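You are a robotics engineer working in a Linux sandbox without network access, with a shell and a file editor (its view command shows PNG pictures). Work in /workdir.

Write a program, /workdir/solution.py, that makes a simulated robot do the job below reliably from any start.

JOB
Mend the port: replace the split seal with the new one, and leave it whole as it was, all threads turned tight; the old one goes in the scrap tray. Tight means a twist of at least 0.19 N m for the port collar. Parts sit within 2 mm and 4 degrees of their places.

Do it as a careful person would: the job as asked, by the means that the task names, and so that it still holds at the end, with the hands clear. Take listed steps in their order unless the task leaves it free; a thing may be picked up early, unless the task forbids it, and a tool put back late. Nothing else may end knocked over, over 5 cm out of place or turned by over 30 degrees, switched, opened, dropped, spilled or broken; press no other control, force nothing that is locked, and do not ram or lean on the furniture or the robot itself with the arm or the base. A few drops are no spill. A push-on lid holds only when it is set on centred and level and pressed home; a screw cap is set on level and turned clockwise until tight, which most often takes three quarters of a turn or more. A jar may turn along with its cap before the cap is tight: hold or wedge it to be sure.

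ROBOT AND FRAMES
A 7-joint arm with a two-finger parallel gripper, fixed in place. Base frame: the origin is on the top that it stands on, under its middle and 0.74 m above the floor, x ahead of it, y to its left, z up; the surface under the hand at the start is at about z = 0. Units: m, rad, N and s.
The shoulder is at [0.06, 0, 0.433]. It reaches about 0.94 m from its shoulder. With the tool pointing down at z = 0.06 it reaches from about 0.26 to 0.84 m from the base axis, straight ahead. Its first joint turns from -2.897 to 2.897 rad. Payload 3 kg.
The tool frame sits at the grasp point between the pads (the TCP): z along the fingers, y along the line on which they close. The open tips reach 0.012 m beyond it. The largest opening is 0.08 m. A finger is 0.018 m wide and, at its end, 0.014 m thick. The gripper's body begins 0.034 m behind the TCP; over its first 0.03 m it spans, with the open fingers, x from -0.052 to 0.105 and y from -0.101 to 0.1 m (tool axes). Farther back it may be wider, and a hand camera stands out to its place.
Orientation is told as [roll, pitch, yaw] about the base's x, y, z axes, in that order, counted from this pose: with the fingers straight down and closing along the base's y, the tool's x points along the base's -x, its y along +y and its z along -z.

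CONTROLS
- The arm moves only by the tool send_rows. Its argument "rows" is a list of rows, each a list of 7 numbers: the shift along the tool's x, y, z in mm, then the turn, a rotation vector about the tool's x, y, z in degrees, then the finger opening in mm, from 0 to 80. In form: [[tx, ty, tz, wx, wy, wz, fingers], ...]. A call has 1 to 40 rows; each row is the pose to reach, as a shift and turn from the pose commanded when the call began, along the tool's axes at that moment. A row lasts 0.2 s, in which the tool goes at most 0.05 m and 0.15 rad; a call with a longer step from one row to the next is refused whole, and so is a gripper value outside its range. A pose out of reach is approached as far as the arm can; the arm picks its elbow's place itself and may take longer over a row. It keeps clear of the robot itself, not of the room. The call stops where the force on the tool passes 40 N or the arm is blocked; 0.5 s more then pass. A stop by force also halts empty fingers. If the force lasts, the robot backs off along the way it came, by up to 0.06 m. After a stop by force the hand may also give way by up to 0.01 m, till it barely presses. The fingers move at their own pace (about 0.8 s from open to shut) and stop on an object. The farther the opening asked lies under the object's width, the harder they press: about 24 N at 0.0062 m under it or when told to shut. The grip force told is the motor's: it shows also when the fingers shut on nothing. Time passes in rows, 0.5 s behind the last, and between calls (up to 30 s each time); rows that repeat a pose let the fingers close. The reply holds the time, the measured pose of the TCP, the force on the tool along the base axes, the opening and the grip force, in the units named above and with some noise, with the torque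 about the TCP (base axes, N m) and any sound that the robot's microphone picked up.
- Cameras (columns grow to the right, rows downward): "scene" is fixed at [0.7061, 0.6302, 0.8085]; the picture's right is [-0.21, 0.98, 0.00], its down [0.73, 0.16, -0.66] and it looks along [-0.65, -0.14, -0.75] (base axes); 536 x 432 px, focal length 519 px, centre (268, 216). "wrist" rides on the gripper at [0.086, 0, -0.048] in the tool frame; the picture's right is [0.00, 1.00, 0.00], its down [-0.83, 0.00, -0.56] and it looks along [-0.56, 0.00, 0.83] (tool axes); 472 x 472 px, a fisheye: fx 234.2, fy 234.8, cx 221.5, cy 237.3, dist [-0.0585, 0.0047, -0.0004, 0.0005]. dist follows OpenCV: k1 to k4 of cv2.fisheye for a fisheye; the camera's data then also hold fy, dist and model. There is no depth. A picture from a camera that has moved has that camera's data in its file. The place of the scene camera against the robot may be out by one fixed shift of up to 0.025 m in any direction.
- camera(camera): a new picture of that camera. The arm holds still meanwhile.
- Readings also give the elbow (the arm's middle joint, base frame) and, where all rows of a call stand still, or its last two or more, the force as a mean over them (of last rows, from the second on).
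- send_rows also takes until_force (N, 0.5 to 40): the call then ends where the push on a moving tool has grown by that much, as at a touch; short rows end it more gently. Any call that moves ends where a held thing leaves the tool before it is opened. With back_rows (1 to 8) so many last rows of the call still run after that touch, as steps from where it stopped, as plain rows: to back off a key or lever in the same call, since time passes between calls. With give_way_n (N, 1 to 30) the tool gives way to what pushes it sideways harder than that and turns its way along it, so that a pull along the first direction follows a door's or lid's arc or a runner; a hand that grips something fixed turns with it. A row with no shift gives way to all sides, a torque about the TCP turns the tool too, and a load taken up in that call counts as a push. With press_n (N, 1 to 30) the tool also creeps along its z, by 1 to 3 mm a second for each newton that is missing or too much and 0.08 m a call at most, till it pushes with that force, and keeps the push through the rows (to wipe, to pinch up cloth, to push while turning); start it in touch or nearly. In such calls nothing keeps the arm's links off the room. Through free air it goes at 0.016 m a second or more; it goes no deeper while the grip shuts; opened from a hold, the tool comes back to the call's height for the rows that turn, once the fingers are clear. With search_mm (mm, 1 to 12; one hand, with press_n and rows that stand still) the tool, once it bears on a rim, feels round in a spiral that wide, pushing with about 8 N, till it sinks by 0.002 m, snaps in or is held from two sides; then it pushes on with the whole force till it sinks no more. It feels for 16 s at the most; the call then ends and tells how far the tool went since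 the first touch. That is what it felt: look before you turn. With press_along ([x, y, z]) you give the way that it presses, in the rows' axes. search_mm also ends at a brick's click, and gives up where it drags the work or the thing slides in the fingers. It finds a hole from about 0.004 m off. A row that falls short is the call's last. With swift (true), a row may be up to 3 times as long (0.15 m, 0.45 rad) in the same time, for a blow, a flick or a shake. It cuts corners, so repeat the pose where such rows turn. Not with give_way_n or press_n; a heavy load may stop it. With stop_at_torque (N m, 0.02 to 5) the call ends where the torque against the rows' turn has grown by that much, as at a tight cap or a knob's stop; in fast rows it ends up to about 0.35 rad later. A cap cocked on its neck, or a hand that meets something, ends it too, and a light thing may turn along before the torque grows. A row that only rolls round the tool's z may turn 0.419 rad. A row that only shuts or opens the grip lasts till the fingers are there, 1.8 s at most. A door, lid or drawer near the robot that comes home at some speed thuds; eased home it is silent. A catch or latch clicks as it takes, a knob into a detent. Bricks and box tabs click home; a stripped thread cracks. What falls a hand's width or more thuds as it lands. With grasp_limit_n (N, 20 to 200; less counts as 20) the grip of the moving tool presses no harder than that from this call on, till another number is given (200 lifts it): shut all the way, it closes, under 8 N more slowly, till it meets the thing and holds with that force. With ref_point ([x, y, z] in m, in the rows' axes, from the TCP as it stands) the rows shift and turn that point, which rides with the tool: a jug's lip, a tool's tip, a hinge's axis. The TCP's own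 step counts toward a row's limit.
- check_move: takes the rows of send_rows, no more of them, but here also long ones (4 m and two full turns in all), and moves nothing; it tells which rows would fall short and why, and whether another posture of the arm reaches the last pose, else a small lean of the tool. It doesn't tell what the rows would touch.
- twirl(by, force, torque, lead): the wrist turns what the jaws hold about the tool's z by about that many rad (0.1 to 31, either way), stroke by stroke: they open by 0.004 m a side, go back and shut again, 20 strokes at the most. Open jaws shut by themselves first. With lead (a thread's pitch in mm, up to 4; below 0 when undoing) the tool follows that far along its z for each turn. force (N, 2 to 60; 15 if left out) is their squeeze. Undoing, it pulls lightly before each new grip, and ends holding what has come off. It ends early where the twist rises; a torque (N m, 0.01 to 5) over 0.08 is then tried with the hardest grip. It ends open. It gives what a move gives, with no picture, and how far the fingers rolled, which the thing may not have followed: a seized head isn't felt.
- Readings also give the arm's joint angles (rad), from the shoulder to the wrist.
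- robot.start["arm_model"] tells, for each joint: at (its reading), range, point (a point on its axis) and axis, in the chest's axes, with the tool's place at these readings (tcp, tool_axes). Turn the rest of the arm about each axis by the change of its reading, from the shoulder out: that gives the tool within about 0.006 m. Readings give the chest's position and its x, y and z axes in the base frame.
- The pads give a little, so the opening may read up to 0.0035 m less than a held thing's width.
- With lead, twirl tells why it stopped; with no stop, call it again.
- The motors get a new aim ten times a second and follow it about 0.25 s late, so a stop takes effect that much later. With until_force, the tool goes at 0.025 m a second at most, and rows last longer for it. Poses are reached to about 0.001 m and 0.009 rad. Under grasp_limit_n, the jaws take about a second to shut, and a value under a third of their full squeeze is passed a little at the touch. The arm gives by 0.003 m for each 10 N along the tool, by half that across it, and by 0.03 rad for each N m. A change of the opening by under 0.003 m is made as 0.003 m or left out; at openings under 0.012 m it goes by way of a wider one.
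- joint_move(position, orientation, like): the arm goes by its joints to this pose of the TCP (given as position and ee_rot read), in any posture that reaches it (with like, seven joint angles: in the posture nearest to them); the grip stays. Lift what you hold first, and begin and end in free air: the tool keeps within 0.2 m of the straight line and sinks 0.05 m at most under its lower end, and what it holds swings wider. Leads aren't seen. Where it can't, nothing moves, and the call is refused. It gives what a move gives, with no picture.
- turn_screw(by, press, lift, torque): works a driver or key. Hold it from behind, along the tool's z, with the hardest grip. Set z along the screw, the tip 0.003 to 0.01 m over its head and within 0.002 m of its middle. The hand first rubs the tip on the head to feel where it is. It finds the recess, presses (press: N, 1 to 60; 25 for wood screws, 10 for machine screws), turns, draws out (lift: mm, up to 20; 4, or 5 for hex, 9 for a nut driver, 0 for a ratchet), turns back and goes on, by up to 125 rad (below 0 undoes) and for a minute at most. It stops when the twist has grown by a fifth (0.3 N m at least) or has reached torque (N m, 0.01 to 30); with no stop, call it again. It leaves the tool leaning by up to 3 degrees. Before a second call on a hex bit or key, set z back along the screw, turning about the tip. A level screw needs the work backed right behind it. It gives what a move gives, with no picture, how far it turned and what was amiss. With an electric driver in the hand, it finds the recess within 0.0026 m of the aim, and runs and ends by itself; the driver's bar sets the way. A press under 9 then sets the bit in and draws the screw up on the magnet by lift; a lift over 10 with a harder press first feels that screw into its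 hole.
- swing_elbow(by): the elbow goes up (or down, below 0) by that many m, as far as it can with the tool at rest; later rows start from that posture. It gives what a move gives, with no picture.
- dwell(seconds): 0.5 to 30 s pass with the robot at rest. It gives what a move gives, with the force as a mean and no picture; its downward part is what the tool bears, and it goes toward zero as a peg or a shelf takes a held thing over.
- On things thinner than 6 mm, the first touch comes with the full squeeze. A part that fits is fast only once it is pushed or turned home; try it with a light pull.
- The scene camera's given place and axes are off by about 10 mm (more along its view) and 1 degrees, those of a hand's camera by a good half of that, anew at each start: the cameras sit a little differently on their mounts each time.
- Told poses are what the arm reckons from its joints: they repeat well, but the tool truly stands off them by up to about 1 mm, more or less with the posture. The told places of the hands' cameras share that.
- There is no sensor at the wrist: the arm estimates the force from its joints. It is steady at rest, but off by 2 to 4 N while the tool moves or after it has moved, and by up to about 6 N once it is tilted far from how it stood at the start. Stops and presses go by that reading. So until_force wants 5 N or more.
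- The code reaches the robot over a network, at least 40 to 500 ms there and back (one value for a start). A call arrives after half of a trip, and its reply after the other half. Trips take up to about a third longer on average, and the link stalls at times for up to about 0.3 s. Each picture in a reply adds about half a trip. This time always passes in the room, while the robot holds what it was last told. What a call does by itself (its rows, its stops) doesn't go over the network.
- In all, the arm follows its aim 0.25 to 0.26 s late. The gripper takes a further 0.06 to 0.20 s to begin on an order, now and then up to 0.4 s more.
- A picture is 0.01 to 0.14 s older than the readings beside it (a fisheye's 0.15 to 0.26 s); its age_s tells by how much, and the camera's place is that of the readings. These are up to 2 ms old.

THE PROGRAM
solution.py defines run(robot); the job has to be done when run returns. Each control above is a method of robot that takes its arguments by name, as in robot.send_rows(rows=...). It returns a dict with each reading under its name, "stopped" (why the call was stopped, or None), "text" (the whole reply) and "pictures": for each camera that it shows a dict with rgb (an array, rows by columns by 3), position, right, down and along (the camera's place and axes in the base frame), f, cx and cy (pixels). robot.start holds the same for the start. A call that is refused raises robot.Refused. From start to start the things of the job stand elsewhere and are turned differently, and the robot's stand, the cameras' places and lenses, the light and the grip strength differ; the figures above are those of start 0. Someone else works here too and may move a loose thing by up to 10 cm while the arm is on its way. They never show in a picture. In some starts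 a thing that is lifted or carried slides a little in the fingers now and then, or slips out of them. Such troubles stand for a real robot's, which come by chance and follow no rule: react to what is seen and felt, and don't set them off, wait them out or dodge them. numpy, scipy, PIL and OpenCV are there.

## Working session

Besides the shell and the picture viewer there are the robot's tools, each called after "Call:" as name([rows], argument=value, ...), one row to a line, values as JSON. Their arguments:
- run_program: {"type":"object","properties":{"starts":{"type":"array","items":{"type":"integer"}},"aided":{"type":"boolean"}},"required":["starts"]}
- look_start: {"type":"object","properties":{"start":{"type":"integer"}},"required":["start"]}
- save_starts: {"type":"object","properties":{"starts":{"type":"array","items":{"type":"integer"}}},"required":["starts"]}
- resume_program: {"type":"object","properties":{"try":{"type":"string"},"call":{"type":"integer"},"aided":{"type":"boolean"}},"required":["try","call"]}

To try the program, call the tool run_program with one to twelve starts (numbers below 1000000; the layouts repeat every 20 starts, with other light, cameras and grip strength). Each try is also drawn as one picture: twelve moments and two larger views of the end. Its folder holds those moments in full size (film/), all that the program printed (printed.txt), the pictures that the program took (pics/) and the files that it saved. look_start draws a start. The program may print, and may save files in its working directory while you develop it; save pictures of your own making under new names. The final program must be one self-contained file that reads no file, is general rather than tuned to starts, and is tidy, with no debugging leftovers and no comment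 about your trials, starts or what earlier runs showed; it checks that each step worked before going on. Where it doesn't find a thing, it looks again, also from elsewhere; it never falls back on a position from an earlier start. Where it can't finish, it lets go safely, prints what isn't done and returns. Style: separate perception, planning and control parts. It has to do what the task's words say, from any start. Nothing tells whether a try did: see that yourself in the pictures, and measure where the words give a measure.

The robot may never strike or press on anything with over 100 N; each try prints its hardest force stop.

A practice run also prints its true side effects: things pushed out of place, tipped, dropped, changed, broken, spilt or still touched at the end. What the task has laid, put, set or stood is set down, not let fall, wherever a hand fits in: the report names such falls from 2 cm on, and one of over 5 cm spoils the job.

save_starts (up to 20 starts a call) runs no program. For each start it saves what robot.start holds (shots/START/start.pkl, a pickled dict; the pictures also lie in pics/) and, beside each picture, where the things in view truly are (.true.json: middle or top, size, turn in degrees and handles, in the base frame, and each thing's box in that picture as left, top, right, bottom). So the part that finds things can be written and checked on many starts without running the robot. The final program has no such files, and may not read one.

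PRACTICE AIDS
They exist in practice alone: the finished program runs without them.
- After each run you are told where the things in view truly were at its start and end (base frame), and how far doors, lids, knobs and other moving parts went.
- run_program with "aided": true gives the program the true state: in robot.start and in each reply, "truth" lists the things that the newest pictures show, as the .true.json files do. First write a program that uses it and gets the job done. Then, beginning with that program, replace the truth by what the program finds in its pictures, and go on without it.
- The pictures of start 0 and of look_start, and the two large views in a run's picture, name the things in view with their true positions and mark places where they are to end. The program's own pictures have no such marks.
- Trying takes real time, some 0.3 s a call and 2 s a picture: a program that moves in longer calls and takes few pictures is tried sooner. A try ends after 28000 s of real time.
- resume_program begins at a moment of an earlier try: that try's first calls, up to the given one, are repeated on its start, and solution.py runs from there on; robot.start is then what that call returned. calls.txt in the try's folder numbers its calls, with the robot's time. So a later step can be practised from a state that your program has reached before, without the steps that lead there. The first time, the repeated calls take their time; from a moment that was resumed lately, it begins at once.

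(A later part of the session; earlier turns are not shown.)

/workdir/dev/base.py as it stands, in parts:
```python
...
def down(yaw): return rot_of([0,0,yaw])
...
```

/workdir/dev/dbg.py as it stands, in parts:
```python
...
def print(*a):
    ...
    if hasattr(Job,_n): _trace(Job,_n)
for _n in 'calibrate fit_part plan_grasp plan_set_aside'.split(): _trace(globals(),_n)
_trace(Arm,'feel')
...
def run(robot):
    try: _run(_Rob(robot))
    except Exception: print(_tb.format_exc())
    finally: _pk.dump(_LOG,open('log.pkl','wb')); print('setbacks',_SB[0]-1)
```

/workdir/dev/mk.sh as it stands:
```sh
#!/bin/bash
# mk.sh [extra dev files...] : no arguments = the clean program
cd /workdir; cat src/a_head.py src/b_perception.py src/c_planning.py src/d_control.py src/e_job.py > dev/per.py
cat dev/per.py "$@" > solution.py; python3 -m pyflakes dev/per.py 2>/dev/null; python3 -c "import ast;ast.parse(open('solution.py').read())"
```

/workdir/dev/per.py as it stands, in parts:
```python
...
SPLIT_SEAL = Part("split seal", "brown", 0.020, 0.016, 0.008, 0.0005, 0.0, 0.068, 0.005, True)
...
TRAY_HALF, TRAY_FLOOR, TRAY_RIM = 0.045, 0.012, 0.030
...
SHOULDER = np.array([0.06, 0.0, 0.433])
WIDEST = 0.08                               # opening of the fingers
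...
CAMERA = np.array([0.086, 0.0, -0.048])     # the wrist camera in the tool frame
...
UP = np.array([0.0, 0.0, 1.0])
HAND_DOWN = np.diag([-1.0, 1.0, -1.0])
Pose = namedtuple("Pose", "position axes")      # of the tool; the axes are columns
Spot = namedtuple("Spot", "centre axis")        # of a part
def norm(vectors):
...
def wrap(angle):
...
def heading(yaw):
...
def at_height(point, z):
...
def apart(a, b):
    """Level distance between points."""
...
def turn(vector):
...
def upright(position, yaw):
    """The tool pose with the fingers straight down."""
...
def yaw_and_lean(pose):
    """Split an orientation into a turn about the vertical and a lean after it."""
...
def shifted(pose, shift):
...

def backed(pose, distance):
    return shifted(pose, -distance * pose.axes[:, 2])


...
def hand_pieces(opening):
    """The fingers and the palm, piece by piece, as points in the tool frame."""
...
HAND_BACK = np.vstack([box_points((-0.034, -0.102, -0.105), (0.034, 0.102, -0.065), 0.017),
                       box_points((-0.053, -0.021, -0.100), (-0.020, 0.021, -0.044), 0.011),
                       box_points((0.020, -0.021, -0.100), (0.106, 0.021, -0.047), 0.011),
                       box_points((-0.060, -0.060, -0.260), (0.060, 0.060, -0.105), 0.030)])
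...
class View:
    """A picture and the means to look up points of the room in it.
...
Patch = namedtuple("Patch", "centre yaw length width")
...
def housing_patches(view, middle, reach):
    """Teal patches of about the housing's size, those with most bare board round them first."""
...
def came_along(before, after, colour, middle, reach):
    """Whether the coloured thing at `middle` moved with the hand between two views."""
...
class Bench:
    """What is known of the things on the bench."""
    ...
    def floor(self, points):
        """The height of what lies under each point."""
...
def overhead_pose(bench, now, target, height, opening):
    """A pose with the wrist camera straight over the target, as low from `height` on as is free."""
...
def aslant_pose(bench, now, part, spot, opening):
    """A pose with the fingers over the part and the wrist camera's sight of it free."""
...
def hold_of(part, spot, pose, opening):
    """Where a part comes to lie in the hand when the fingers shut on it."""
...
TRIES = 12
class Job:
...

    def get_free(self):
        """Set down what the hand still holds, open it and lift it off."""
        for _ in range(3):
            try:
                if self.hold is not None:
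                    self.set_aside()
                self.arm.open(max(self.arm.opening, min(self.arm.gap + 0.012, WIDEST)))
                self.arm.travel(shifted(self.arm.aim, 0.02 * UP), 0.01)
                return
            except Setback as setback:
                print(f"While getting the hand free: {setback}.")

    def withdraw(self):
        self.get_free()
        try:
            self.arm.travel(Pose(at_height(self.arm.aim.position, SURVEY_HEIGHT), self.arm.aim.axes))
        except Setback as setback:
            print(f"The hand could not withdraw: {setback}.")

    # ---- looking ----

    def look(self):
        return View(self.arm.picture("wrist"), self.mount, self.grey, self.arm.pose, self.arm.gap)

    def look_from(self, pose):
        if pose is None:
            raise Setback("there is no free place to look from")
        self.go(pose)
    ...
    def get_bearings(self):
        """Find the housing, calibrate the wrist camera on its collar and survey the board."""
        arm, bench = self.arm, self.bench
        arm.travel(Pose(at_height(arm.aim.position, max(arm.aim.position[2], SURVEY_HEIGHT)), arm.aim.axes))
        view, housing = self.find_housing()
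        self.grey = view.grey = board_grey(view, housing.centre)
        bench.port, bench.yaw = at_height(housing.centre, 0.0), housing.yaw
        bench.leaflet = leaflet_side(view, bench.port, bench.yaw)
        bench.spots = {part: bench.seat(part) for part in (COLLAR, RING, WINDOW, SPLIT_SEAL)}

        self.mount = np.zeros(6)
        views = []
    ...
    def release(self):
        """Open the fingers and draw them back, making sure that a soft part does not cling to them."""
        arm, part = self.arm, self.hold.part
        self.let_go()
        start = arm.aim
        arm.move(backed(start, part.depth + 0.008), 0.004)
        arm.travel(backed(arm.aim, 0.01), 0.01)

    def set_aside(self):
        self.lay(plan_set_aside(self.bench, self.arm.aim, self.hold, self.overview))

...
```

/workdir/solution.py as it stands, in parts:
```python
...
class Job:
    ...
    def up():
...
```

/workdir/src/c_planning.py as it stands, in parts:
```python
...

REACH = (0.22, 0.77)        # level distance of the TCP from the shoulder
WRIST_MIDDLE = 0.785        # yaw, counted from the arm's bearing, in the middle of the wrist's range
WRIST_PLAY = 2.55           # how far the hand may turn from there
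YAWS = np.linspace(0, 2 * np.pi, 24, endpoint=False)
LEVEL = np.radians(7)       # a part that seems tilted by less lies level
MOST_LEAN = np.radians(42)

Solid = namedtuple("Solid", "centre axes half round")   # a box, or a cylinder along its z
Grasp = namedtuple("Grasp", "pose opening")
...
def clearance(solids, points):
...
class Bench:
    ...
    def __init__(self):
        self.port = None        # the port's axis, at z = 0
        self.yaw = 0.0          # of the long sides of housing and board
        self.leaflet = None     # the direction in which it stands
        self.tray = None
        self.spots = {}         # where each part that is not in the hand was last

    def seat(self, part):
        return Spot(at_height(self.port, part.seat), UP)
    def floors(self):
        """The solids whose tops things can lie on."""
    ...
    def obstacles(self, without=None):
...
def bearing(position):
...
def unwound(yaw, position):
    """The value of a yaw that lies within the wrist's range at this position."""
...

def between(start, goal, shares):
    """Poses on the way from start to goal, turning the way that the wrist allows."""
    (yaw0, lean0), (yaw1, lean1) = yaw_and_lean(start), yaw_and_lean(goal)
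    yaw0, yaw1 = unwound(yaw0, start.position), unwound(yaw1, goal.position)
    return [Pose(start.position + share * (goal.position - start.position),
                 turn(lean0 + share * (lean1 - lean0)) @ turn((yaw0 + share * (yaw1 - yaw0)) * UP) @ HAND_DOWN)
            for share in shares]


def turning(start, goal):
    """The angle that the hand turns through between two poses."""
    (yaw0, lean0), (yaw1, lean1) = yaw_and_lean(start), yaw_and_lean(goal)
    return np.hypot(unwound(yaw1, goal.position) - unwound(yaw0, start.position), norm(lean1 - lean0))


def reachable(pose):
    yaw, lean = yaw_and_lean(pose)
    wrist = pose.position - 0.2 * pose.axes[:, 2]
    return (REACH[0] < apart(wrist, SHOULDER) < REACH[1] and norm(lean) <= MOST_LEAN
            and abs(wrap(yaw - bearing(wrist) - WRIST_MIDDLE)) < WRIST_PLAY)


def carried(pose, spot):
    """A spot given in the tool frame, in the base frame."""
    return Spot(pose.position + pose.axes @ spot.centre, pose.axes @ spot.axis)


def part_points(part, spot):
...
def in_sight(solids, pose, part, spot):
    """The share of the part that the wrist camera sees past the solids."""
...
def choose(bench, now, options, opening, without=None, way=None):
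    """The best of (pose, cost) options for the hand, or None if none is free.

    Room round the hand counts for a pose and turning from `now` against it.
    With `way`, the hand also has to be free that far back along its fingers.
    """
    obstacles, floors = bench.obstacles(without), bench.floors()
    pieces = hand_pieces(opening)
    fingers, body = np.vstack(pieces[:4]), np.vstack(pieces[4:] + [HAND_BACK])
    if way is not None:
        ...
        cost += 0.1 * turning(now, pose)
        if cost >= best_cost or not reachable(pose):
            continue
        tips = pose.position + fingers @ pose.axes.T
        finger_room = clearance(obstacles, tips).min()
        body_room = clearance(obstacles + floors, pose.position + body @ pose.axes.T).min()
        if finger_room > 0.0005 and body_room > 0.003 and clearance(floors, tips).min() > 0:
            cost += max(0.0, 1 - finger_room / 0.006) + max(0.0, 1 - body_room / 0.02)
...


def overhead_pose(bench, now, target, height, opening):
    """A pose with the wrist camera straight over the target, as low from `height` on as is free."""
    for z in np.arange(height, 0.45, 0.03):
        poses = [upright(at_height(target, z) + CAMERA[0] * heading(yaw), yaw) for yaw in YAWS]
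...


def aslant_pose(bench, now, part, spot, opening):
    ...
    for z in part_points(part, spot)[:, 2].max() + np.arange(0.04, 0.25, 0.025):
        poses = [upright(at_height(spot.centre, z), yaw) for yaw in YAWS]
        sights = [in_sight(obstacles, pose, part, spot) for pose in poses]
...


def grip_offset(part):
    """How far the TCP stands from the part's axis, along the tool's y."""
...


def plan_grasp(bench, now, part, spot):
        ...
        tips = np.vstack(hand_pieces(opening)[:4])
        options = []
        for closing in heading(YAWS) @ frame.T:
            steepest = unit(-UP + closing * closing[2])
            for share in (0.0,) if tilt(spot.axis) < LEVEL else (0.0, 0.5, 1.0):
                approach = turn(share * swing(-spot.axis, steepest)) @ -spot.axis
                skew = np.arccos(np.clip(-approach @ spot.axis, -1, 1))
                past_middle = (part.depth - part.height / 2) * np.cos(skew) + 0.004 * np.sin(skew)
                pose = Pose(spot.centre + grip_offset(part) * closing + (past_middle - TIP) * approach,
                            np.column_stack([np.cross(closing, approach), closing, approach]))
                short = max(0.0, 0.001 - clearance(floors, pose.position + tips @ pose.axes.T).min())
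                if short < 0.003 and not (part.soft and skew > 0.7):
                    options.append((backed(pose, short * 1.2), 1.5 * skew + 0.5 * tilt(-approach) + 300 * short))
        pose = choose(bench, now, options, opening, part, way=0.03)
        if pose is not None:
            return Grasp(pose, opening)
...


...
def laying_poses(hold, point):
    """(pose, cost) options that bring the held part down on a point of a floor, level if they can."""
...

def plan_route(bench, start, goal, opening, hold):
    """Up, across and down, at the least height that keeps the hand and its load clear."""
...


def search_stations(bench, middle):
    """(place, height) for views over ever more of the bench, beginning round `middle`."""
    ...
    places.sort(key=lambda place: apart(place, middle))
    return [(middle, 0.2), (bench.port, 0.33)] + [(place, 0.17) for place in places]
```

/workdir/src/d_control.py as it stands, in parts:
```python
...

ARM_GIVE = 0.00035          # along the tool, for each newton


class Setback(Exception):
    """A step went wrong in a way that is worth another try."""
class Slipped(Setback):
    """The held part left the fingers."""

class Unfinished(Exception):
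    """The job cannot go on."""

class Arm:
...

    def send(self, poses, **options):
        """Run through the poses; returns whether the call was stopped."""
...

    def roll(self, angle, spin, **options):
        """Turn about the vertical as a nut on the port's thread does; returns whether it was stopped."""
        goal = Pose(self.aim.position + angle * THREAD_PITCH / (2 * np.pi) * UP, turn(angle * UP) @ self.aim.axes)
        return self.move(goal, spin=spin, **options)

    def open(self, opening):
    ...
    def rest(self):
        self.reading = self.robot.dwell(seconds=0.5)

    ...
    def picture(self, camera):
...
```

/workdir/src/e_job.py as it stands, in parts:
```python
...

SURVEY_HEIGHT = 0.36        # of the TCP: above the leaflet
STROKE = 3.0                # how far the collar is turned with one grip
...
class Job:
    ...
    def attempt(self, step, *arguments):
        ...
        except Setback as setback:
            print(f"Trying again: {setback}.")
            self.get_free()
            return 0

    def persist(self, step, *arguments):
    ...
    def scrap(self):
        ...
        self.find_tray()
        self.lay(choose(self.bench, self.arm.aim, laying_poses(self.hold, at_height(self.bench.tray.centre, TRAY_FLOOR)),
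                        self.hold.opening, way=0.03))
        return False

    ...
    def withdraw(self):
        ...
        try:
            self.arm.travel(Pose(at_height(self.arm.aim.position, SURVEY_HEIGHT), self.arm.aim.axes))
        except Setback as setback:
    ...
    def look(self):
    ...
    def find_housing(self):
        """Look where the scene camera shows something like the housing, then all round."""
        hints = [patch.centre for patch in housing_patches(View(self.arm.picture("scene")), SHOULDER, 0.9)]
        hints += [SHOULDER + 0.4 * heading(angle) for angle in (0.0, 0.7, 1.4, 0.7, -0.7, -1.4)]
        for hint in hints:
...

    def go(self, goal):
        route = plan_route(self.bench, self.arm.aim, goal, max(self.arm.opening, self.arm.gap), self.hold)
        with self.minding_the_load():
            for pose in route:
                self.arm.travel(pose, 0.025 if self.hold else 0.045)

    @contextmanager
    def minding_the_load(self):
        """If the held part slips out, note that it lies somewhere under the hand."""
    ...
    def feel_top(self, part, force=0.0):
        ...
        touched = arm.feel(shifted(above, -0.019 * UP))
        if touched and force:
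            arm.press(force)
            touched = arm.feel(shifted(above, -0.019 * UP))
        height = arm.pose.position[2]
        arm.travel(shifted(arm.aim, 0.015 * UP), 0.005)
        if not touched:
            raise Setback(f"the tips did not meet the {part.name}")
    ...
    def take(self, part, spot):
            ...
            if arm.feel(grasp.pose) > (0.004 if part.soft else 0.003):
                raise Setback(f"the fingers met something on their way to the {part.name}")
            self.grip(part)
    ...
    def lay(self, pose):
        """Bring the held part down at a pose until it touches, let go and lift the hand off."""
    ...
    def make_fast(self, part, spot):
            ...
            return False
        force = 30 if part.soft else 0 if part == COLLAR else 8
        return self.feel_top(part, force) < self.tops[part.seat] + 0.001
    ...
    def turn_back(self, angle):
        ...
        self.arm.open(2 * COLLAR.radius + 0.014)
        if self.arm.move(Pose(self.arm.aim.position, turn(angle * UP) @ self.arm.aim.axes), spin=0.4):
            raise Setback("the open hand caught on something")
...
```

```bash
cd /workdir
python3 - <<'EOF'
p='src/c_planning.py'; s=open(p).read()
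s=s.replace('''REACH = (0.22, 0.77)        # level distance of the TCP from the shoulder
''','''REACH = (0.235, 0.77)       # level distance of the flange from the shoulder
FLANGE = 0.207              # the wrist joints lie this far behind the TCP
WRIST_OFFSET = 0.088        # and this far from the flange toward the shoulder
FOLDED = 0.225              # least distance from the shoulder to the wrist joints
''')
s=s.replace('''        self.spots = {}         # where each part that is not in the hand was last
''','''        self.spots = {}         # where each part that is not in the hand was last
        self.snags = []         # poses of the hand that did not work out
''')
old=s[s.index('def between('):s.index('def turning(')]
new='''def between(start, goal, shares):
    """Poses on the way from start to goal: round the shoulder, and turning the way that the wrist allows."""
    def coordinates(pose):
        yaw, lean = yaw_and_lean(pose)
        return np.array([apart(pose.position, SHOULDER), bearing(pose.position), pose.position[2],
                         unwound(yaw, pose.position), *lean])
    first, last = coordinates(start), coordinates(goal)
    return [Pose(at_height(SHOULDER + radius * heading(angle), z), turn(lean) @ turn(yaw * UP) @ HAND_DOWN)
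            for radius, angle, z, yaw, *lean in first + np.outer(shares, last - first)]


'''
s=s.replace(old,new)
old=s[s.index('def reachable('):s.index('def carried(')]
new='''def crowding(pose):
    """How much nearer to the shoulder a pose is than the arm folds with its elbow up."""
    flange = backed(pose, FLANGE).position
    nearest = WRIST_OFFSET + np.sqrt(max(FOLDED ** 2 - (flange[2] - SHOULDER[2]) ** 2, 0.0))
    return max(nearest, REACH[0]) - apart(flange, SHOULDER)


def reachable(pose):
    yaw, lean = yaw_and_lean(pose)
    flange = backed(pose, FLANGE).position
    return (crowding(pose) < 0 and apart(flange, SHOULDER) < REACH[1] and norm(lean) <= MOST_LEAN
            and abs(wrap(yaw - bearing(flange) - WRIST_MIDDLE)) < WRIST_PLAY)


def outward(position):
    return heading(bearing(position))


def steps(start, goal, pace, spin=0.14):
    """The way between two poses in even steps, bent outward where it comes too near the shoulder."""
    count = max(norm(goal.position - start.position) / pace, turning(start, goal) / spin, 1)
    while True:
        way = [shifted(pose, max(crowding(pose), 0.0) * outward(pose.position))
               for pose in between(start, goal, np.linspace(0, 1, int(np.ceil(count)) + 1))]
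        longest = norm(np.diff([pose.position for pose in way], axis=0)).max()
        if longest < 1.05 * pace:
            return way[1:]
        count = np.ceil(count) * longest / pace


'''
s=s.replace(old,new)
s=s.replace('''        if cost >= best_cost or not reachable(pose):
            continue
''','''        if cost >= best_cost or not reachable(pose):
            continue
        cost += max(0.0, 1 + crowding(pose) / 0.03)
        cost += sum(2.0 for snag in bench.snags if apart(snag.position, pose.position) < 0.02
                    and abs(snag.position[2] - pose.position[2]) < 0.04 and turning(snag, pose) < 0.6)
''')
s=s.replace('''    Room round the hand counts for a pose and turning from `now` against it.
''','''    Room round the hand counts for a pose; turning from `now`, a tightly
    folded arm and earlier snags count against it.
''')
s=s.replace('for z in np.arange(height, 0.45, 0.03):','for z in np.arange(height, HIGHEST, 0.03):')
s=s.replace('''MOST_LEAN = np.radians(42)
''','''MOST_LEAN = np.radians(42)
HIGHEST = 0.33              # of the TCP: there may be shelves over the bench
''')
old=s[s.index('        poses = [upright(at_height(spot.centre, z), yaw) for yaw in YAWS]'):s.index('def grip_offset')]
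new='''        options = []
        for aside in (0.0, 0.025, 0.05):
            for yaw in YAWS:
                pose = upright(at_height(spot.centre + aside * outward(spot.centre), z), yaw)
                sight = in_sight(obstacles, pose, part, spot)
                if sight > 0.7 and 0.07 < apart(pose.position + pose.axes @ CAMERA, spot.centre) < 0.105:
                    options.append((pose, 3 * (1 - sight) + 20 * aside))
        pose = choose(bench, now, options, opening)
        if pose is not None:
            return pose
    return None


'''
s=s.replace(old,new)
old=s[s.index('def plan_route('):s.index('def search_stations')]
new='''def plan_scrap(bench, now, hold):
    """A pose that lays the held part in the tray, in its middle if that can be reached."""
    middle = at_height(bench.tray.centre, TRAY_FLOOR)
    options = laying_poses(hold, middle)
    for offset in 0.012 * heading(YAWS[::3]):
        options += [(pose, cost + 0.5) for pose, cost in laying_poses(hold, middle + offset)]
    return choose(bench, now, options, hold.opening, way=0.03)


def plan_route(bench, start, goal, opening, hold):
    """Three legs: to a height that keeps the hand and its load clear, across, and on to the goal."""
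    points = np.vstack(hand_pieces(opening) + [HAND_BACK] + ([part_points(hold.part, hold.spot)] if hold else []))
    solids = bench.obstacles() + bench.floors()
    height = np.clip(0.14, *sorted((start.position[2], goal.position[2])))
    while True:
        first, last = (Pose(at_height(pose.position, height), pose.axes) for pose in (start, goal))
        swept = np.vstack([pose.position + points @ pose.axes.T for pose in [first] + steps(first, last, 0.015)])
        lack = 0.010 - clearance(solids, swept).min()
        if lack <= 0 or height >= HIGHEST:
            return [(start, first), (first, last), (last, goal)]
        height = min(height + max(lack, 0.004), HIGHEST)


'''
s=s.replace(old,new)
s=s.replace('(bench.port, 0.33)]','(bench.port, 0.3)]')
open(p,'w').write(s)

p='src/d_control.py'; s=open(p).read()
s=s.replace('''ARM_GIVE = 0.00035          # along the tool, for each newton


''','')
old=s[s.index('    def send(self'):s.index('    def roll(')]
new='''    def call(self, control, **arguments):
        """Use one of the robot's controls; returns whether it was stopped."""
        try:
            self.reading = control(**arguments)
        except self.robot.Refused as refusal:
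            raise Setback(f"a move was refused ({refusal})") from refusal
        stopped = self.reading["stopped"]
        if stopped:
            self.aim = self.pose
            if "left the tool" in stopped:
                raise Slipped("the part slipped out of the fingers")
        return bool(stopped)

    def send(self, poses, **options):
        """Run through the poses, in as many calls as it takes; returns whether it was stopped."""
        while poses:
            count = sum(turning(self.aim, pose) < 3.1 for pose in poses[:40])
            batch, poses = poses[:count], poses[count:]
            rows = [[*1000 * (pose.position - self.aim.position) @ self.aim.axes,
                     *Rotation.from_matrix(self.aim.axes.T @ pose.axes).as_rotvec(degrees=True), 1000 * self.opening]
                    for pose in batch]
            if self.call(self.robot.send_rows, rows=np.round(rows, 4).tolist(), **options):
                return True
            self.aim = batch[-1]
        return False

    def move(self, goal, pace, spin=0.14, **options):
        """Go to a pose at `pace` and `spin` a row at most; returns whether it was stopped."""
        return self.send(steps(self.aim, goal, pace, spin), **options)

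    def travel(self, goal, pace=0.04, start=None):
        """Go to a pose through free air.  If the tool does not get there, it goes back the way it came."""
        origin = self.aim
        way = steps(start or origin, goal, pace)
        if norm(way[-1].position - origin.position) < 0.001 and turning(origin, goal) < 0.01:
            return
        stopped = self.send(way)
        off, askew = norm(self.pose.position - way[-1].position), turning(goal, self.pose)
        if stopped or off > 0.005 or askew > 0.05:
            self.aim = self.pose
            self.move(origin, 0.02)
            raise Snagged("the arm was stopped on its way" if stopped else "a pose was out of reach", goal)
        self.aim, = between(way[-1], self.pose, [1.0 if off > 0.0015 or askew > 0.015 else 0.4])

    def feel(self, goal):
        """Go slowly toward a pose until something is touched; returns how far short the tool stays."""
        if self.move(goal, 0.002, until_force=5):
            return max(norm(goal.position - self.pose.position), 1e-6)
        return 0.0

    def press(self, force):
        """From a touch, push on along the fingers very slowly; returns whether the force was met."""
        return self.move(backed(self.aim, -0.0235), 0.0006, until_force=force)

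    def raise_elbow(self):
        """Keep the elbow from wandering out to the side, where furniture may be."""
        for _ in range(2):
            sideways = np.cross(UP, outward(self.aim.position))
            if abs((self.reading["elbow"] - SHOULDER) @ sideways) > 0.05:
                self.call(self.robot.swing_elbow, by=0.3)

'''
s=s.replace(old,new)
s=s.replace('return self.move(goal, spin=spin, **options)','return self.move(goal, 0.01, spin, **options)')
s=s.replace('''class Unfinished(Exception):''','''class Snagged(Setback):
    """The hand did not get to a pose."""

    def __init__(self, reason, pose):
        super().__init__(reason)
        self.pose = pose


class Unfinished(Exception):''')
s=s.replace("        self.reading = self.robot.dwell(seconds=0.5)","        self.call(self.robot.dwell, seconds=0.5)")
open(p,'w').write(s)

p='src/e_job.py'; s=open(p).read()
s=s.replace('SURVEY_HEIGHT = 0.36 ','SURVEY_HEIGHT = 0.30 ')
s=s.replace('''            print(f"Trying again: {setback}.")
''','''            print(f"Trying again: {setback}.")
            if isinstance(setback, Snagged):
                self.bench.snags.append(setback.pose)
''')
s=s.replace('''        self.lay(choose(self.bench, self.arm.aim, laying_poses(self.hold, at_height(self.bench.tray.centre, TRAY_FLOOR)),
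                        self.hold.opening, way=0.03))
''','''        self.lay(plan_scrap(self.bench, self.arm.aim, self.hold))
''')
old=s[s.index('    def go(self'):s.index('    @contextmanager')]
new='''    def go(self, goal):
        arm = self.arm
        with self.minding_the_load():
            for start, end in plan_route(self.bench, arm.aim, goal, max(arm.opening, arm.gap), self.hold):
                arm.raise_elbow()
                arm.travel(end, 0.025 if self.hold else 0.045, start)

'''
s=s.replace(old,new)
old=s[s.index('        if touched and force:'):s.index('        if not touched:')]
new='''        if touched and force:
            arm.press(force)
        height = arm.pose.position[2]
        arm.travel(above, 0.005)
'''
s=s.replace(old,new)
s=s.replace('force = 30 if part.soft','force = 28 if part.soft')
s=s.replace("Pose(self.arm.aim.position, turn(angle * UP) @ self.arm.aim.axes), spin=0.4)","Pose(self.arm.aim.position, turn(angle * UP) @ self.arm.aim.axes), 0.01, 0.4)")
s=s.replace('''            raise Setback(f"the fingers met something on their way to the {part.name}")''','''            raise Snagged(f"the fingers met something on their way to the {part.name}", grasp.pose)''')
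s=s.replace('''        hints = [patch.centre for patch in housing_patches(View(self.arm.picture("scene")), SHOULDER, 0.9)]
''','''        hints = [patch.centre for patch in housing_patches(self.look(), self.arm.aim.position, 0.45)[:1]]
        hints += [patch.centre for patch in housing_patches(View(self.arm.picture("scene")), SHOULDER, 0.9)]
''').replace('"""Look where the scene camera shows something like the housing, then all round."""','"""Look where either camera shows something like the housing, then all round."""')
s=s.replace("self.arm.travel(Pose(at_height(self.arm.aim.position, SURVEY_HEIGHT), self.arm.aim.axes))","self.arm.travel(Pose(at_height(self.arm.aim.position, max(self.arm.aim.position[2], 0.2)), self.arm.aim.axes))")
open(p,'w').write(s)
EOF
grep -n "Snagged" src/e_job.py; dev/mk.sh dev/dbg.py; grep -c search runs/025_*/trace.txt
```

```text
42:            if isinstance(setback, Snagged):
320:                raise Snagged(f"the fingers met something on their way to the {part.name}", grasp.pose)
runs/025_start0/trace.txt:1
runs/025_start1/trace.txt:1
runs/025_start10/trace.txt:11
runs/025_start11/trace.txt:1
runs/025_start13/trace.txt:1
runs/025_start14/trace.txt:2
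runs/025_start2/trace.txt:1
runs/025_start3/trace.txt:2
runs/025_start5/trace.txt:1
runs/025_start7/trace.txt:3
runs/025_start8/trace.txt:3
runs/025_start9/trace.txt:1
```

```bash
cd /workdir && python3 - <<'EOF'
p='src/e_job.py'; s=open(p).read()
s=s.replace('''            print(f"Trying again: {setback}.")
            if isinstance(setback, Snagged):
                self.bench.snags.append(setback.pose)
            self.get_free()
            return 0
''','''            self.note(setback)
            self.get_free()
            return 0

    def note(self, setback):
        print(f"Trying again: {setback}.")
        if isinstance(setback, Snagged):
            self.bench.snags.append(setback.pose)
''')
old=s[s.index('    def get_free'):s.index('    # ---- looking')]
new='''    def get_free(self):
        """Set down what the hand still holds, open it and lift it off."""
        arm = self.arm
        for _ in range(TRIES):
            try:
                if self.hold is not None:
                    self.set_aside()
                if arm.opening == 0.0:
                    arm.open(min(arm.gap + 0.012, WIDEST))
                arm.move(at_level(arm.aim, min(arm.aim.position[2] + 0.02, HIGHEST)), 0.01)
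                return
            except Setback as setback:
                self.note(setback)
        raise Unfinished("the hand cannot get free")

    def withdraw(self):
        try:
            self.get_free()
            self.arm.travel(at_level(self.arm.aim, max(self.arm.aim.position[2], 0.2)))
        except (Setback, Unfinished) as reason:
            print(f"The hand could not withdraw: {reason}.")

'''
s=s.replace(old,new)
s=s.replace("arm.travel(Pose(at_height(arm.aim.position, max(arm.aim.position[2], SURVEY_HEIGHT)), arm.aim.axes))","arm.travel(at_level(arm.aim, max(arm.aim.position[2], SURVEY_HEIGHT)))")
old=s[s.index('        start = arm.aim\n        arm.move(backed(start, part.depth'):s.index('    def set_aside')]
new='''        down, middle = arm.aim, self.bench.spots[part].centre
        for _ in range(TRIES):
            before = self.look() if part.soft else None
            arm.move(backed(down, part.depth + 0.008), 0.004)
            if before is None or not came_along(before, self.look(), part.colour, middle, 0.025):
                break
            arm.feel(backed(down, -0.004))
            arm.move(shifted(backed(arm.aim, -0.002), -0.003 * down.axes[:, 1]), 0.001)
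        arm.travel(backed(arm.aim, 0.01), 0.01)

'''
s=s.replace(old,new)
s=s.replace('"""Open the fingers and draw them back, making sure that a soft part does not cling to them."""','"""Open the fingers and draw them back; a soft part that clings to them is wiped off on its floor."""')
open(p,'w').write(s)
p='src/a_head.py'; s=open(p).read()
s=s.replace('''def backed(pose''','''def at_level(pose, z):
    return Pose(at_height(pose.position, z), pose.axes)


def backed(pose''')
open(p,'w').write(s)
p='src/c_planning.py'; s=open(p).read()
s=s.replace("first, last = (Pose(at_height(pose.position, height), pose.axes) for pose in (start, goal))","first, last = at_level(start, height), at_level(goal, height)")
open(p,'w').write(s)
p='dev/dbg.py'; s=open(p).read()
s=s.replace("except Exception: print(_tb.format_exc())","except RuntimeError as e: print(str(e))\n    except Exception: print(_tb.format_exc()[-900:])")
s=s.replace("for _n in 'calibrate fit_part","for _n in 'came_along plan_scrap calibrate fit_part")
open(p,'w').write(s)
EOF
dev/mk.sh dev/dbg.py; python3 - <<'EOF'
import sys,time; sys.path.insert(0,'/workdir/dev')
from per import *
b=Bench(); b.port=np.array([.403,-.007,0]); b.yaw=np.radians(45); b.leaflet=np.array([.707,-.707,0]); b.tray=Patch(np.array([.244,-.131,.03]),b.yaw,.09,.09)
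now=upright([.4,0,.1],0.); h=hold_of(SPLIT_SEAL,Spot(np.array([.4,-.0167,.089]),UP),now,.016)
t=time.time(); p=plan_scrap(b,now,h); print(p.position,yaw_and_lean(p),crowding(p),time.time()-t)
for a,c in plan_route(b,now,shifted(p,.02*UP),.005,h): print(np.round([q.position for q in steps(a,c,.025)],3)[[0,-1]])
t=time.time(); s=Spot(np.array([.244,-.131,.016]),UP); q=aslant_pose(b,p,SPLIT_SEAL,s,.016); print(q.position,time.time()-t); print(overhead_pose(b,p,s.centre,.11,.016).position)
EOF
```

```text
[ 0.24765    -0.14546262  0.027     ] (np.float64(2.617993877991494), array([ 0., -0.,  0.])) -0.0024276680416973617 0.13695669174194336
[[0.4 0.  0.1]
 [0.4 0.  0.1]]
[[ 0.394 -0.012  0.1  ]
 [ 0.277 -0.168  0.1  ]]
[[ 0.266 -0.16   0.082]
 [ 0.248 -0.145  0.047]]
[ 0.2847315  -0.15999905  0.06      ] 0.05124163627624512
[ 0.31847818 -0.174       0.11      ]
```

Call:
run_program(starts=[2,9,10,13,14,4,12,15,16,17,18,19], aided=true)

```text
start 2: the program ran to its end; ended at 687 s after 533 calls; force stops 0; side effects: none; picture: runs/029_start2/film.png
truly, at the start (base frame, m): new seal middle [0.377, 0.199, 0.004], turned 25.0 degrees; port window middle [0.403, -0.007, 0.076], turned -135.0 degrees; silver pressure ring middle [0.403, -0.007, 0.085], turned -135.0 degrees; port collar middle [0.403, -0.007, 0.076], turned -135.0 degrees; scrap tray top [0.244, -0.131, 0.012], turned -135.0 degrees; teal dive housing middle [0.403, -0.007, 0.039], turned -135.0 degrees; housing repair board middle [0.407, -0.011, 0.008], turned -135.0 degrees
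truly, at the end (base frame, m): port window middle [0.403, -0.008, 0.076], turned -30.0 degrees; silver pressure ring middle [0.403, -0.009, 0.085], turned 104.0 degrees; port collar middle [0.403, -0.007, 0.076], turned -67.0 degrees; split seal middle [0.256, -0.131, 0.016], turned -3.0 degrees; scrap tray top [0.244, -0.131, 0.012], turned -135.0 degrees; scrap tray middle [0.244, -0.131, 0.019], turned -135.0 degrees; teal dive housing middle [0.403, -0.007, 0.039], turned -136.0 degrees; housing repair board middle [0.407, -0.011, 0.008], turned -135.0 degrees; housing port leaflet middle [0.591, -0.195, 0.133], turned -133.0 degrees
The port is mended.
setbacks 0

start 9: the program ran to its end; ended at 691 s after 554 calls; force stops 0; side effects: none; picture: runs/029_start9/film.png
truly, at the start (base frame, m): new seal middle [0.015, -0.253, 0.01], turned -35.0 degrees; port window middle [0.14, -0.42, 0.076], turned -90.0 degrees; silver pressure ring middle [0.14, -0.42, 0.085], turned -90.0 degrees; port collar middle [0.14, -0.42, 0.076], turned -90.0 degrees; scrap tray top [0.115, -0.62, 0.012], turned -90.0 degrees; housing port leaflet middle [0.393, -0.366, 0.133], turned -91.0 degrees; teal dive housing middle [0.14, -0.42, 0.039], turned -90.0 degrees; housing repair board middle [0.145, -0.42, 0.008], turned -90.0 degrees; scrap tray middle [0.115, -0.62, 0.019], turned -90.0 degrees
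truly, at the end (base frame, m): port window middle [0.141, -0.42, 0.076], turned -151.0 degrees; silver pressure ring middle [0.14, -0.42, 0.085], turned -46.0 degrees; port collar middle [0.14, -0.42, 0.076], turned 43.0 degrees; split seal middle [0.115, -0.62, 0.016], turned -89.0 degrees; scrap tray top [0.116, -0.621, 0.012], turned -90.0 degrees; scrap tray middle [0.116, -0.621, 0.019], turned -90.0 degrees; teal dive housing middle [0.14, -0.42, 0.039], turned -91.0 degrees; housing repair board middle [0.145, -0.42, 0.008], turned -90.0 degrees; housing port leaflet middle [0.393, -0.366, 0.133], turned -91.0 degrees
The port is mended.
setbacks 0

start 10: the program ran to its end; ended at 720 s after 594 calls; force stops 0; side effects: none; picture: runs/029_start10/film.png
truly, at the start (base frame, m): new seal middle [0.009, 0.336, 0.012], turned -180.0 degrees; port window middle [0.163, 0.431, 0.076], turned 45.0 degrees; silver pressure ring middle [0.163, 0.431, 0.085], turned 45.0 degrees; port collar middle [0.163, 0.431, 0.076], turned 45.0 degrees; scrap tray top [0.322, 0.555, 0.012], turned 45.0 degrees; teal dive housing middle [0.163, 0.431, 0.039], turned 45.0 degrees; housing repair board middle [0.159, 0.435, 0.008], turned 45.0 degrees; scrap tray middle [0.322, 0.555, 0.019], turned 45.0 degrees
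truly, at the end (base frame, m): port window middle [0.162, 0.432, 0.076], turned 134.0 degrees; port collar middle [0.162, 0.431, 0.076], turned 20.0 degrees; split seal middle [0.322, 0.556, 0.016], turned 30.0 degrees; scrap tray top [0.322, 0.555, 0.012], turned 45.0 degrees; teal dive housing middle [0.162, 0.431, 0.039], turned 44.0 degrees; scrap tray middle [0.322, 0.555, 0.019], turned 45.0 degrees; housing repair board middle [0.159, 0.435, 0.008], turned 45.0 degrees; housing port leaflet middle [-0.005, 0.662, 0.133], turned 48.0 degrees
Trying again: the part slipped out of the fingers.
The port is mended.
setbacks 1

start 13: the program ran to its end; ended at 788 s after 575 calls; force stops 0; side effects: none; picture: runs/029_start13/film.png
truly, at the start (base frame, m): new seal middle [0.328, 0.164, 0.012], turned -7.0 degrees; port window middle [0.42, 0.24, 0.076], turned 0.0 degrees; silver pressure ring middle [0.42, 0.24, 0.085], turned 0.0 degrees; port collar middle [0.42, 0.24, 0.076], turned 0.0 degrees; scrap tray top [0.62, 0.215, 0.012], turned 0.0 degrees; teal dive housing middle [0.42, 0.24, 0.039], turned 0.0 degrees; housing repair board middle [0.42, 0.245, 0.008], turned 0.0 degrees; housing port leaflet middle [0.403, 0.507, 0.133], turned -2.0 degrees; scrap tray middle [0.62, 0.215, 0.019], turned 0.0 degrees
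truly, at the end (base frame, m): port window middle [0.42, 0.239, 0.076], turned -18.0 degrees; silver pressure ring middle [0.421, 0.239, 0.085], turned -60.0 degrees; port collar middle [0.42, 0.24, 0.076], turned 126.0 degrees; split seal middle [0.621, 0.214, 0.016], turned 30.0 degrees; scrap tray top [0.62, 0.215, 0.012], turned 0.0 degrees; scrap tray middle [0.62, 0.215, 0.019], turned 0.0 degrees; teal dive housing middle [0.42, 0.24, 0.039], turned -1.0 degrees; housing repair board middle [0.42, 0.245, 0.008], turned 0.0 degrees; housing port leaflet middle [0.403, 0.507, 0.133], turned -2.0 degrees
The port is mended.
setbacks 0

start 14: the program ran to its end; ended at 981 s after 775 calls; force stops 0; side effects: none; picture: runs/029_start14/film.png
truly, at the start (base frame, m): new seal middle [0.302, 0.179, 0.012], turned 61.0 degrees; port window middle [0.52, 0.29, 0.076], turned 0.0 degrees; port collar middle [0.52, 0.29, 0.076], turned 0.0 degrees; scrap tray top [0.72, 0.265, 0.012], turned 0.0 degrees; teal dive housing middle [0.52, 0.29, 0.039], turned 0.0 degrees; housing repair board middle [0.52, 0.295, 0.008], turned 0.0 degrees
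truly, at the end (base frame, m): port window middle [0.52, 0.29, 0.076], turned -59.0 degrees; silver pressure ring middle [0.521, 0.29, 0.085], turned 1.0 degrees; port collar middle [0.52, 0.29, 0.076], turned 110.0 degrees; split seal middle [0.72, 0.265, 0.016], turned 42.0 degrees; scrap tray top [0.72, 0.265, 0.012], turned 0.0 degrees; scrap tray middle [0.72, 0.265, 0.019], turned 0.0 degrees; teal dive housing middle [0.52, 0.29, 0.039], turned -1.0 degrees; housing repair board middle [0.52, 0.295, 0.008], turned 0.0 degrees; housing port leaflet middle [0.586, 0.537, 0.133], turned 0.0 degrees
Trying again: the tips did not meet the split seal.
Trying again: the port collar met something on its way down.
The port is mended.
setbacks 2

start 4: the program ran to its end; ended at 831 s after 506 calls; force stops 0; side effects: none; picture: runs/029_start4/film.png
truly, at the start (base frame, m): new seal middle [0.397, 0.166, 0.012], turned 123.0 degrees; port window middle [0.52, 0.19, 0.076], turned 0.0 degrees; silver pressure ring middle [0.52, 0.19, 0.085], turned 0.0 degrees; port collar middle [0.52, 0.19, 0.076], turned 0.0 degrees; scrap tray top [0.72, 0.165, 0.012], turned 0.0 degrees; teal dive housing middle [0.52, 0.19, 0.039], turned 0.0 degrees; housing repair board middle [0.52, 0.195, 0.008], turned 0.0 degrees; housing port leaflet middle [0.523, 0.451, 0.133], turned -1.0 degrees; scrap tray middle [0.72, 0.165, 0.019], turned 0.0 degrees
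truly, at the end (base frame, m): port window middle [0.521, 0.191, 0.076], turned -91.0 degrees; silver pressure ring middle [0.521, 0.192, 0.085], turned 3.0 degrees; port collar middle [0.52, 0.19, 0.076], turned 102.0 degrees; split seal middle [0.721, 0.166, 0.016], turned -1.0 degrees; scrap tray top [0.721, 0.165, 0.012], turned 0.0 degrees; scrap tray middle [0.721, 0.165, 0.019], turned 0.0 degrees; teal dive housing middle [0.52, 0.19, 0.039], turned -1.0 degrees; housing repair board middle [0.52, 0.195, 0.008], turned 0.0 degrees; housing port leaflet middle [0.523, 0.451, 0.133], turned -1.0 degrees
Trying again: the port collar met something on its way down.
The port is mended.
setbacks 1

start 12: the program ran to its end; ended at 803 s after 567 calls; force stops 0; side effects: port worn seal was dropped, not set down; picture: runs/029_start12/film.png
truly, at the start (base frame, m): new seal middle [0.306, 0.223, 0.012], turned 78.0 degrees; port window middle [0.52, 0.19, 0.076], turned 0.0 degrees; silver pressure ring middle [0.52, 0.19, 0.085], turned 0.0 degrees; port collar middle [0.52, 0.19, 0.076], turned 0.0 degrees; scrap tray top [0.72, 0.165, 0.012], turned 0.0 degrees; housing port leaflet middle [0.576, 0.444, 0.133], turned -2.0 degrees; teal dive housing middle [0.52, 0.19, 0.039], turned 0.0 degrees; housing repair board middle [0.52, 0.195, 0.008], turned 0.0 degrees
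truly, at the end (base frame, m): port window middle [0.521, 0.191, 0.076], turned -33.0 degrees; silver pressure ring middle [0.521, 0.191, 0.085], turned -11.0 degrees; port collar middle [0.52, 0.19, 0.076], turned 91.0 degrees; split seal middle [0.72, 0.173, 0.016], turned 43.0 degrees; scrap tray top [0.72, 0.165, 0.012], turned 0.0 degrees; scrap tray middle [0.72, 0.165, 0.019], turned 0.0 degrees; teal dive housing middle [0.52, 0.19, 0.039], turned -1.0 degrees; housing repair board middle [0.52, 0.195, 0.008], turned 0.0 degrees; housing port leaflet middle [0.576, 0.444, 0.133], turned -2.0 degrees
Trying again: the part slipped out of the fingers.
Trying again: the part slipped out of the fingers.
Trying again: the fingers met something on their way to the port collar.
The port is mended.
setbacks 3

start 15: the program ran to its end; ended at 932 s after 637 calls; force stops 0; side effects: none; picture: runs/029_start15/film.png
truly, at the start (base frame, m): new seal middle [0.283, 0.154, 0.012], turned 156.0 degrees; port window middle [0.52, 0.19, 0.076], turned 0.0 degrees; silver pressure ring middle [0.52, 0.19, 0.085], turned 0.0 degrees; port collar middle [0.52, 0.19, 0.076], turned 0.0 degrees; scrap tray top [0.72, 0.165, 0.012], turned 0.0 degrees; teal dive housing middle [0.52, 0.19, 0.039], turned 0.0 degrees
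truly, at the end (base frame, m): port window middle [0.521, 0.19, 0.076], turned -61.0 degrees; silver pressure ring middle [0.522, 0.191, 0.085], turned 3.0 degrees; port collar middle [0.52, 0.19, 0.076], turned 120.0 degrees; split seal middle [0.721, 0.165, 0.016], turned 0.0 degrees; scrap tray top [0.721, 0.165, 0.012], turned 0.0 degrees; scrap tray middle [0.721, 0.165, 0.019], turned 0.0 degrees; teal dive housing middle [0.52, 0.19, 0.039], turned -1.0 degrees; housing repair board middle [0.52, 0.195, 0.008], turned 0.0 degrees; housing port leaflet middle [0.502, 0.456, 0.133], turned 4.0 degrees
The port is mended.
setbacks 0

start 16: the program ran to its end; ended at 483 s after 424 calls; force stops 0; side effects: none; picture: runs/029_start16/film.png
truly, at the start (base frame, m): new seal middle [0.295, -0.361, 0.012], turned -108.0 degrees; port window middle [0.29, -0.52, 0.076], turned -90.0 degrees; silver pressure ring middle [0.29, -0.52, 0.085], turned -90.0 degrees; port collar middle [0.29, -0.52, 0.076], turned -90.0 degrees; scrap tray top [0.265, -0.72, 0.012], turned -90.0 degrees; teal dive housing middle [0.29, -0.52, 0.039], turned -90.0 degrees; housing repair board middle [0.295, -0.52, 0.008], turned -90.0 degrees; scrap tray middle [0.265, -0.72, 0.019], turned -90.0 degrees
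truly, at the end (base frame, m): new seal middle [0.29, -0.52, 0.068], turned -109.0 degrees; port window middle [0.29, -0.52, 0.076], turned -86.0 degrees; silver pressure ring middle [0.289, -0.521, 0.085], turned -65.0 degrees; port collar middle [0.227, -0.408, 0.026], turned 42.0 degrees; split seal middle [0.264, -0.72, 0.016], turned -120.0 degrees; scrap tray top [0.265, -0.72, 0.012], turned -90.0 degrees; teal dive housing middle [0.29, -0.519, 0.039], turned -90.0 degrees; housing repair board middle [0.295, -0.52, 0.008], turned -90.0 degrees; scrap tray middle [0.265, -0.72, 0.019], turned -90.0 degrees; housing port leaflet middle [0.574, -0.553, 0.133], turned -90.0 degrees
Trying again: the part slipped out of the fingers.
Trying again: the new seal met something on its way down.
78, in run
    self.build()
    ~~~~~~~~~~^^
  File "solution.py", line 1026, in build
    layer = max(1, layer + self.attempt(self.fit, layers[layer], layers[layer - 1]))
                           ~~~~~~~~~~~~^^^^^^^^^^^^^^^^^^^^^^^^^^^^^^^^^^^^^^^^^^^^
  File "solution.py", line 986, in attempt
    return step(*arguments)
  File "solution.py", line 1468, in g
    try: r=f(*a,**k); o=_fmt(r); return r
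           ~^^^^^^^^
  File "solution.py", line 1036, in fit
    if self.bench.on_port(part, spot) and self.make_fast(part, spot):
                                          ~~~~~~~~~~~~~~^^^^^^^^^^^^
  File "solution.py", line 1468, in g
    try: r=f(*a,**k); o=_fmt(r); return r
           ~^^^^^^^^
  File "solution.py", line 1353, in make_fast
    return self.feel_top(part, force) < self.tops[part.seat] + 0.001
                                        ~~~~~~~~~^^^^^^^^^^^
KeyError: 0.085

setbacks 2

start 17: the program ran to its end; ended at 711 s after 472 calls; force stops 0; side effects: none; picture: runs/029_start17/film.png
truly, at the start (base frame, m): new seal middle [0.083, 0.39, 0.012], turned 71.0 degrees; port window middle [0.163, 0.573, 0.076], turned 45.0 degrees; silver pressure ring middle [0.163, 0.573, 0.085], turned 45.0 degrees; port collar middle [0.163, 0.573, 0.076], turned 45.0 degrees; scrap tray top [0.322, 0.697, 0.012], turned 45.0 degrees
truly, at the end (base frame, m): port window middle [0.163, 0.572, 0.076], turned 57.0 degrees; silver pressure ring middle [0.163, 0.572, 0.085], turned -11.0 degrees; port collar middle [0.163, 0.573, 0.076], turned 152.0 degrees; split seal middle [0.322, 0.696, 0.016], turned -27.0 degrees; scrap tray top [0.322, 0.697, 0.012], turned 45.0 degrees; scrap tray middle [0.322, 0.697, 0.019], turned 45.0 degrees; teal dive housing middle [0.163, 0.573, 0.039], turned 44.0 degrees; housing repair board middle [0.159, 0.576, 0.008], turned 45.0 degrees; housing port leaflet middle [0.001, 0.785, 0.133], turned 47.0 degrees
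The port is mended.
setbacks 0

start 18: the program ran to its end; ended at 729 s after 585 calls; force stops 0; side effects: none; picture: runs/029_start18/film.png
truly, at the start (base frame, m): new seal middle [0.058, 0.349, 0.012], turned -165.0 degrees; port window middle [0.127, 0.467, 0.076], turned 45.0 degrees; silver pressure ring middle [0.127, 0.467, 0.085], turned 45.0 degrees; port collar middle [0.127, 0.467, 0.076], turned 45.0 degrees; scrap tray top [0.286, 0.59, 0.012], turned 45.0 degrees; housing port leaflet middle [-0.03, 0.676, 0.133], turned 48.0 degrees; teal dive housing middle [0.127, 0.467, 0.039], turned 45.0 degrees; housing repair board middle [0.124, 0.47, 0.008], turned 45.0 degrees
truly, at the end (base frame, m): port window middle [0.127, 0.468, 0.076], turned 146.0 degrees; silver pressure ring middle [0.127, 0.468, 0.085], turned -40.0 degrees; port collar middle [0.127, 0.467, 0.076], turned 120.0 degrees; split seal middle [0.285, 0.591, 0.016], turned 33.0 degrees; scrap tray top [0.286, 0.591, 0.012], turned 45.0 degrees; scrap tray middle [0.286, 0.591, 0.019], turned 45.0 degrees; teal dive housing middle [0.127, 0.467, 0.039], turned 44.0 degrees; housing repair board middle [0.124, 0.47, 0.008], turned 45.0 degrees; housing port leaflet middle [-0.03, 0.676, 0.133], turned 48.0 degrees
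The port is mended.
setbacks 0

start 19: the program ran to its end; ended at 727 s after 540 calls; force stops 0; side effects: none; picture: runs/029_start19/film.png
truly, at the start (base frame, m): new seal middle [0.28, 0.229, 0.012], turned -4.0 degrees; port window middle [0.42, 0.24, 0.076], turned 0.0 degrees; silver pressure ring middle [0.42, 0.24, 0.085], turned 0.0 degrees; port collar middle [0.42, 0.24, 0.076], turned 0.0 degrees; scrap tray top [0.375, 0.132, 0.012], turned -178.0 degrees; scrap tray middle [0.375, 0.132, 0.019], turned -178.0 degrees; teal dive housing middle [0.42, 0.24, 0.039], turned 0.0 degrees; housing repair board middle [0.42, 0.245, 0.008], turned 0.0 degrees
truly, at the end (base frame, m): new seal middle [0.42, 0.24, 0.068], turned -110.0 degrees; port window middle [0.42, 0.239, 0.076], turned -32.0 degrees; silver pressure ring middle [0.421, 0.239, 0.085], turned -61.0 degrees; port collar middle [0.42, 0.24, 0.076], turned 122.0 degrees; split seal middle [0.375, 0.132, 0.016], turned -89.0 degrees; scrap tray top [0.375, 0.132, 0.012], turned -178.0 degrees; teal dive housing middle [0.42, 0.24, 0.039], turned -1.0 degrees; scrap tray middle [0.375, 0.132, 0.019], turned -178.0 degrees; housing repair board middle [0.42, 0.245, 0.008], turned 0.0 degrees; housing port leaflet middle [0.398, 0.511, 0.133], turned -4.0 degrees
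The port is mended.
setbacks 0
```

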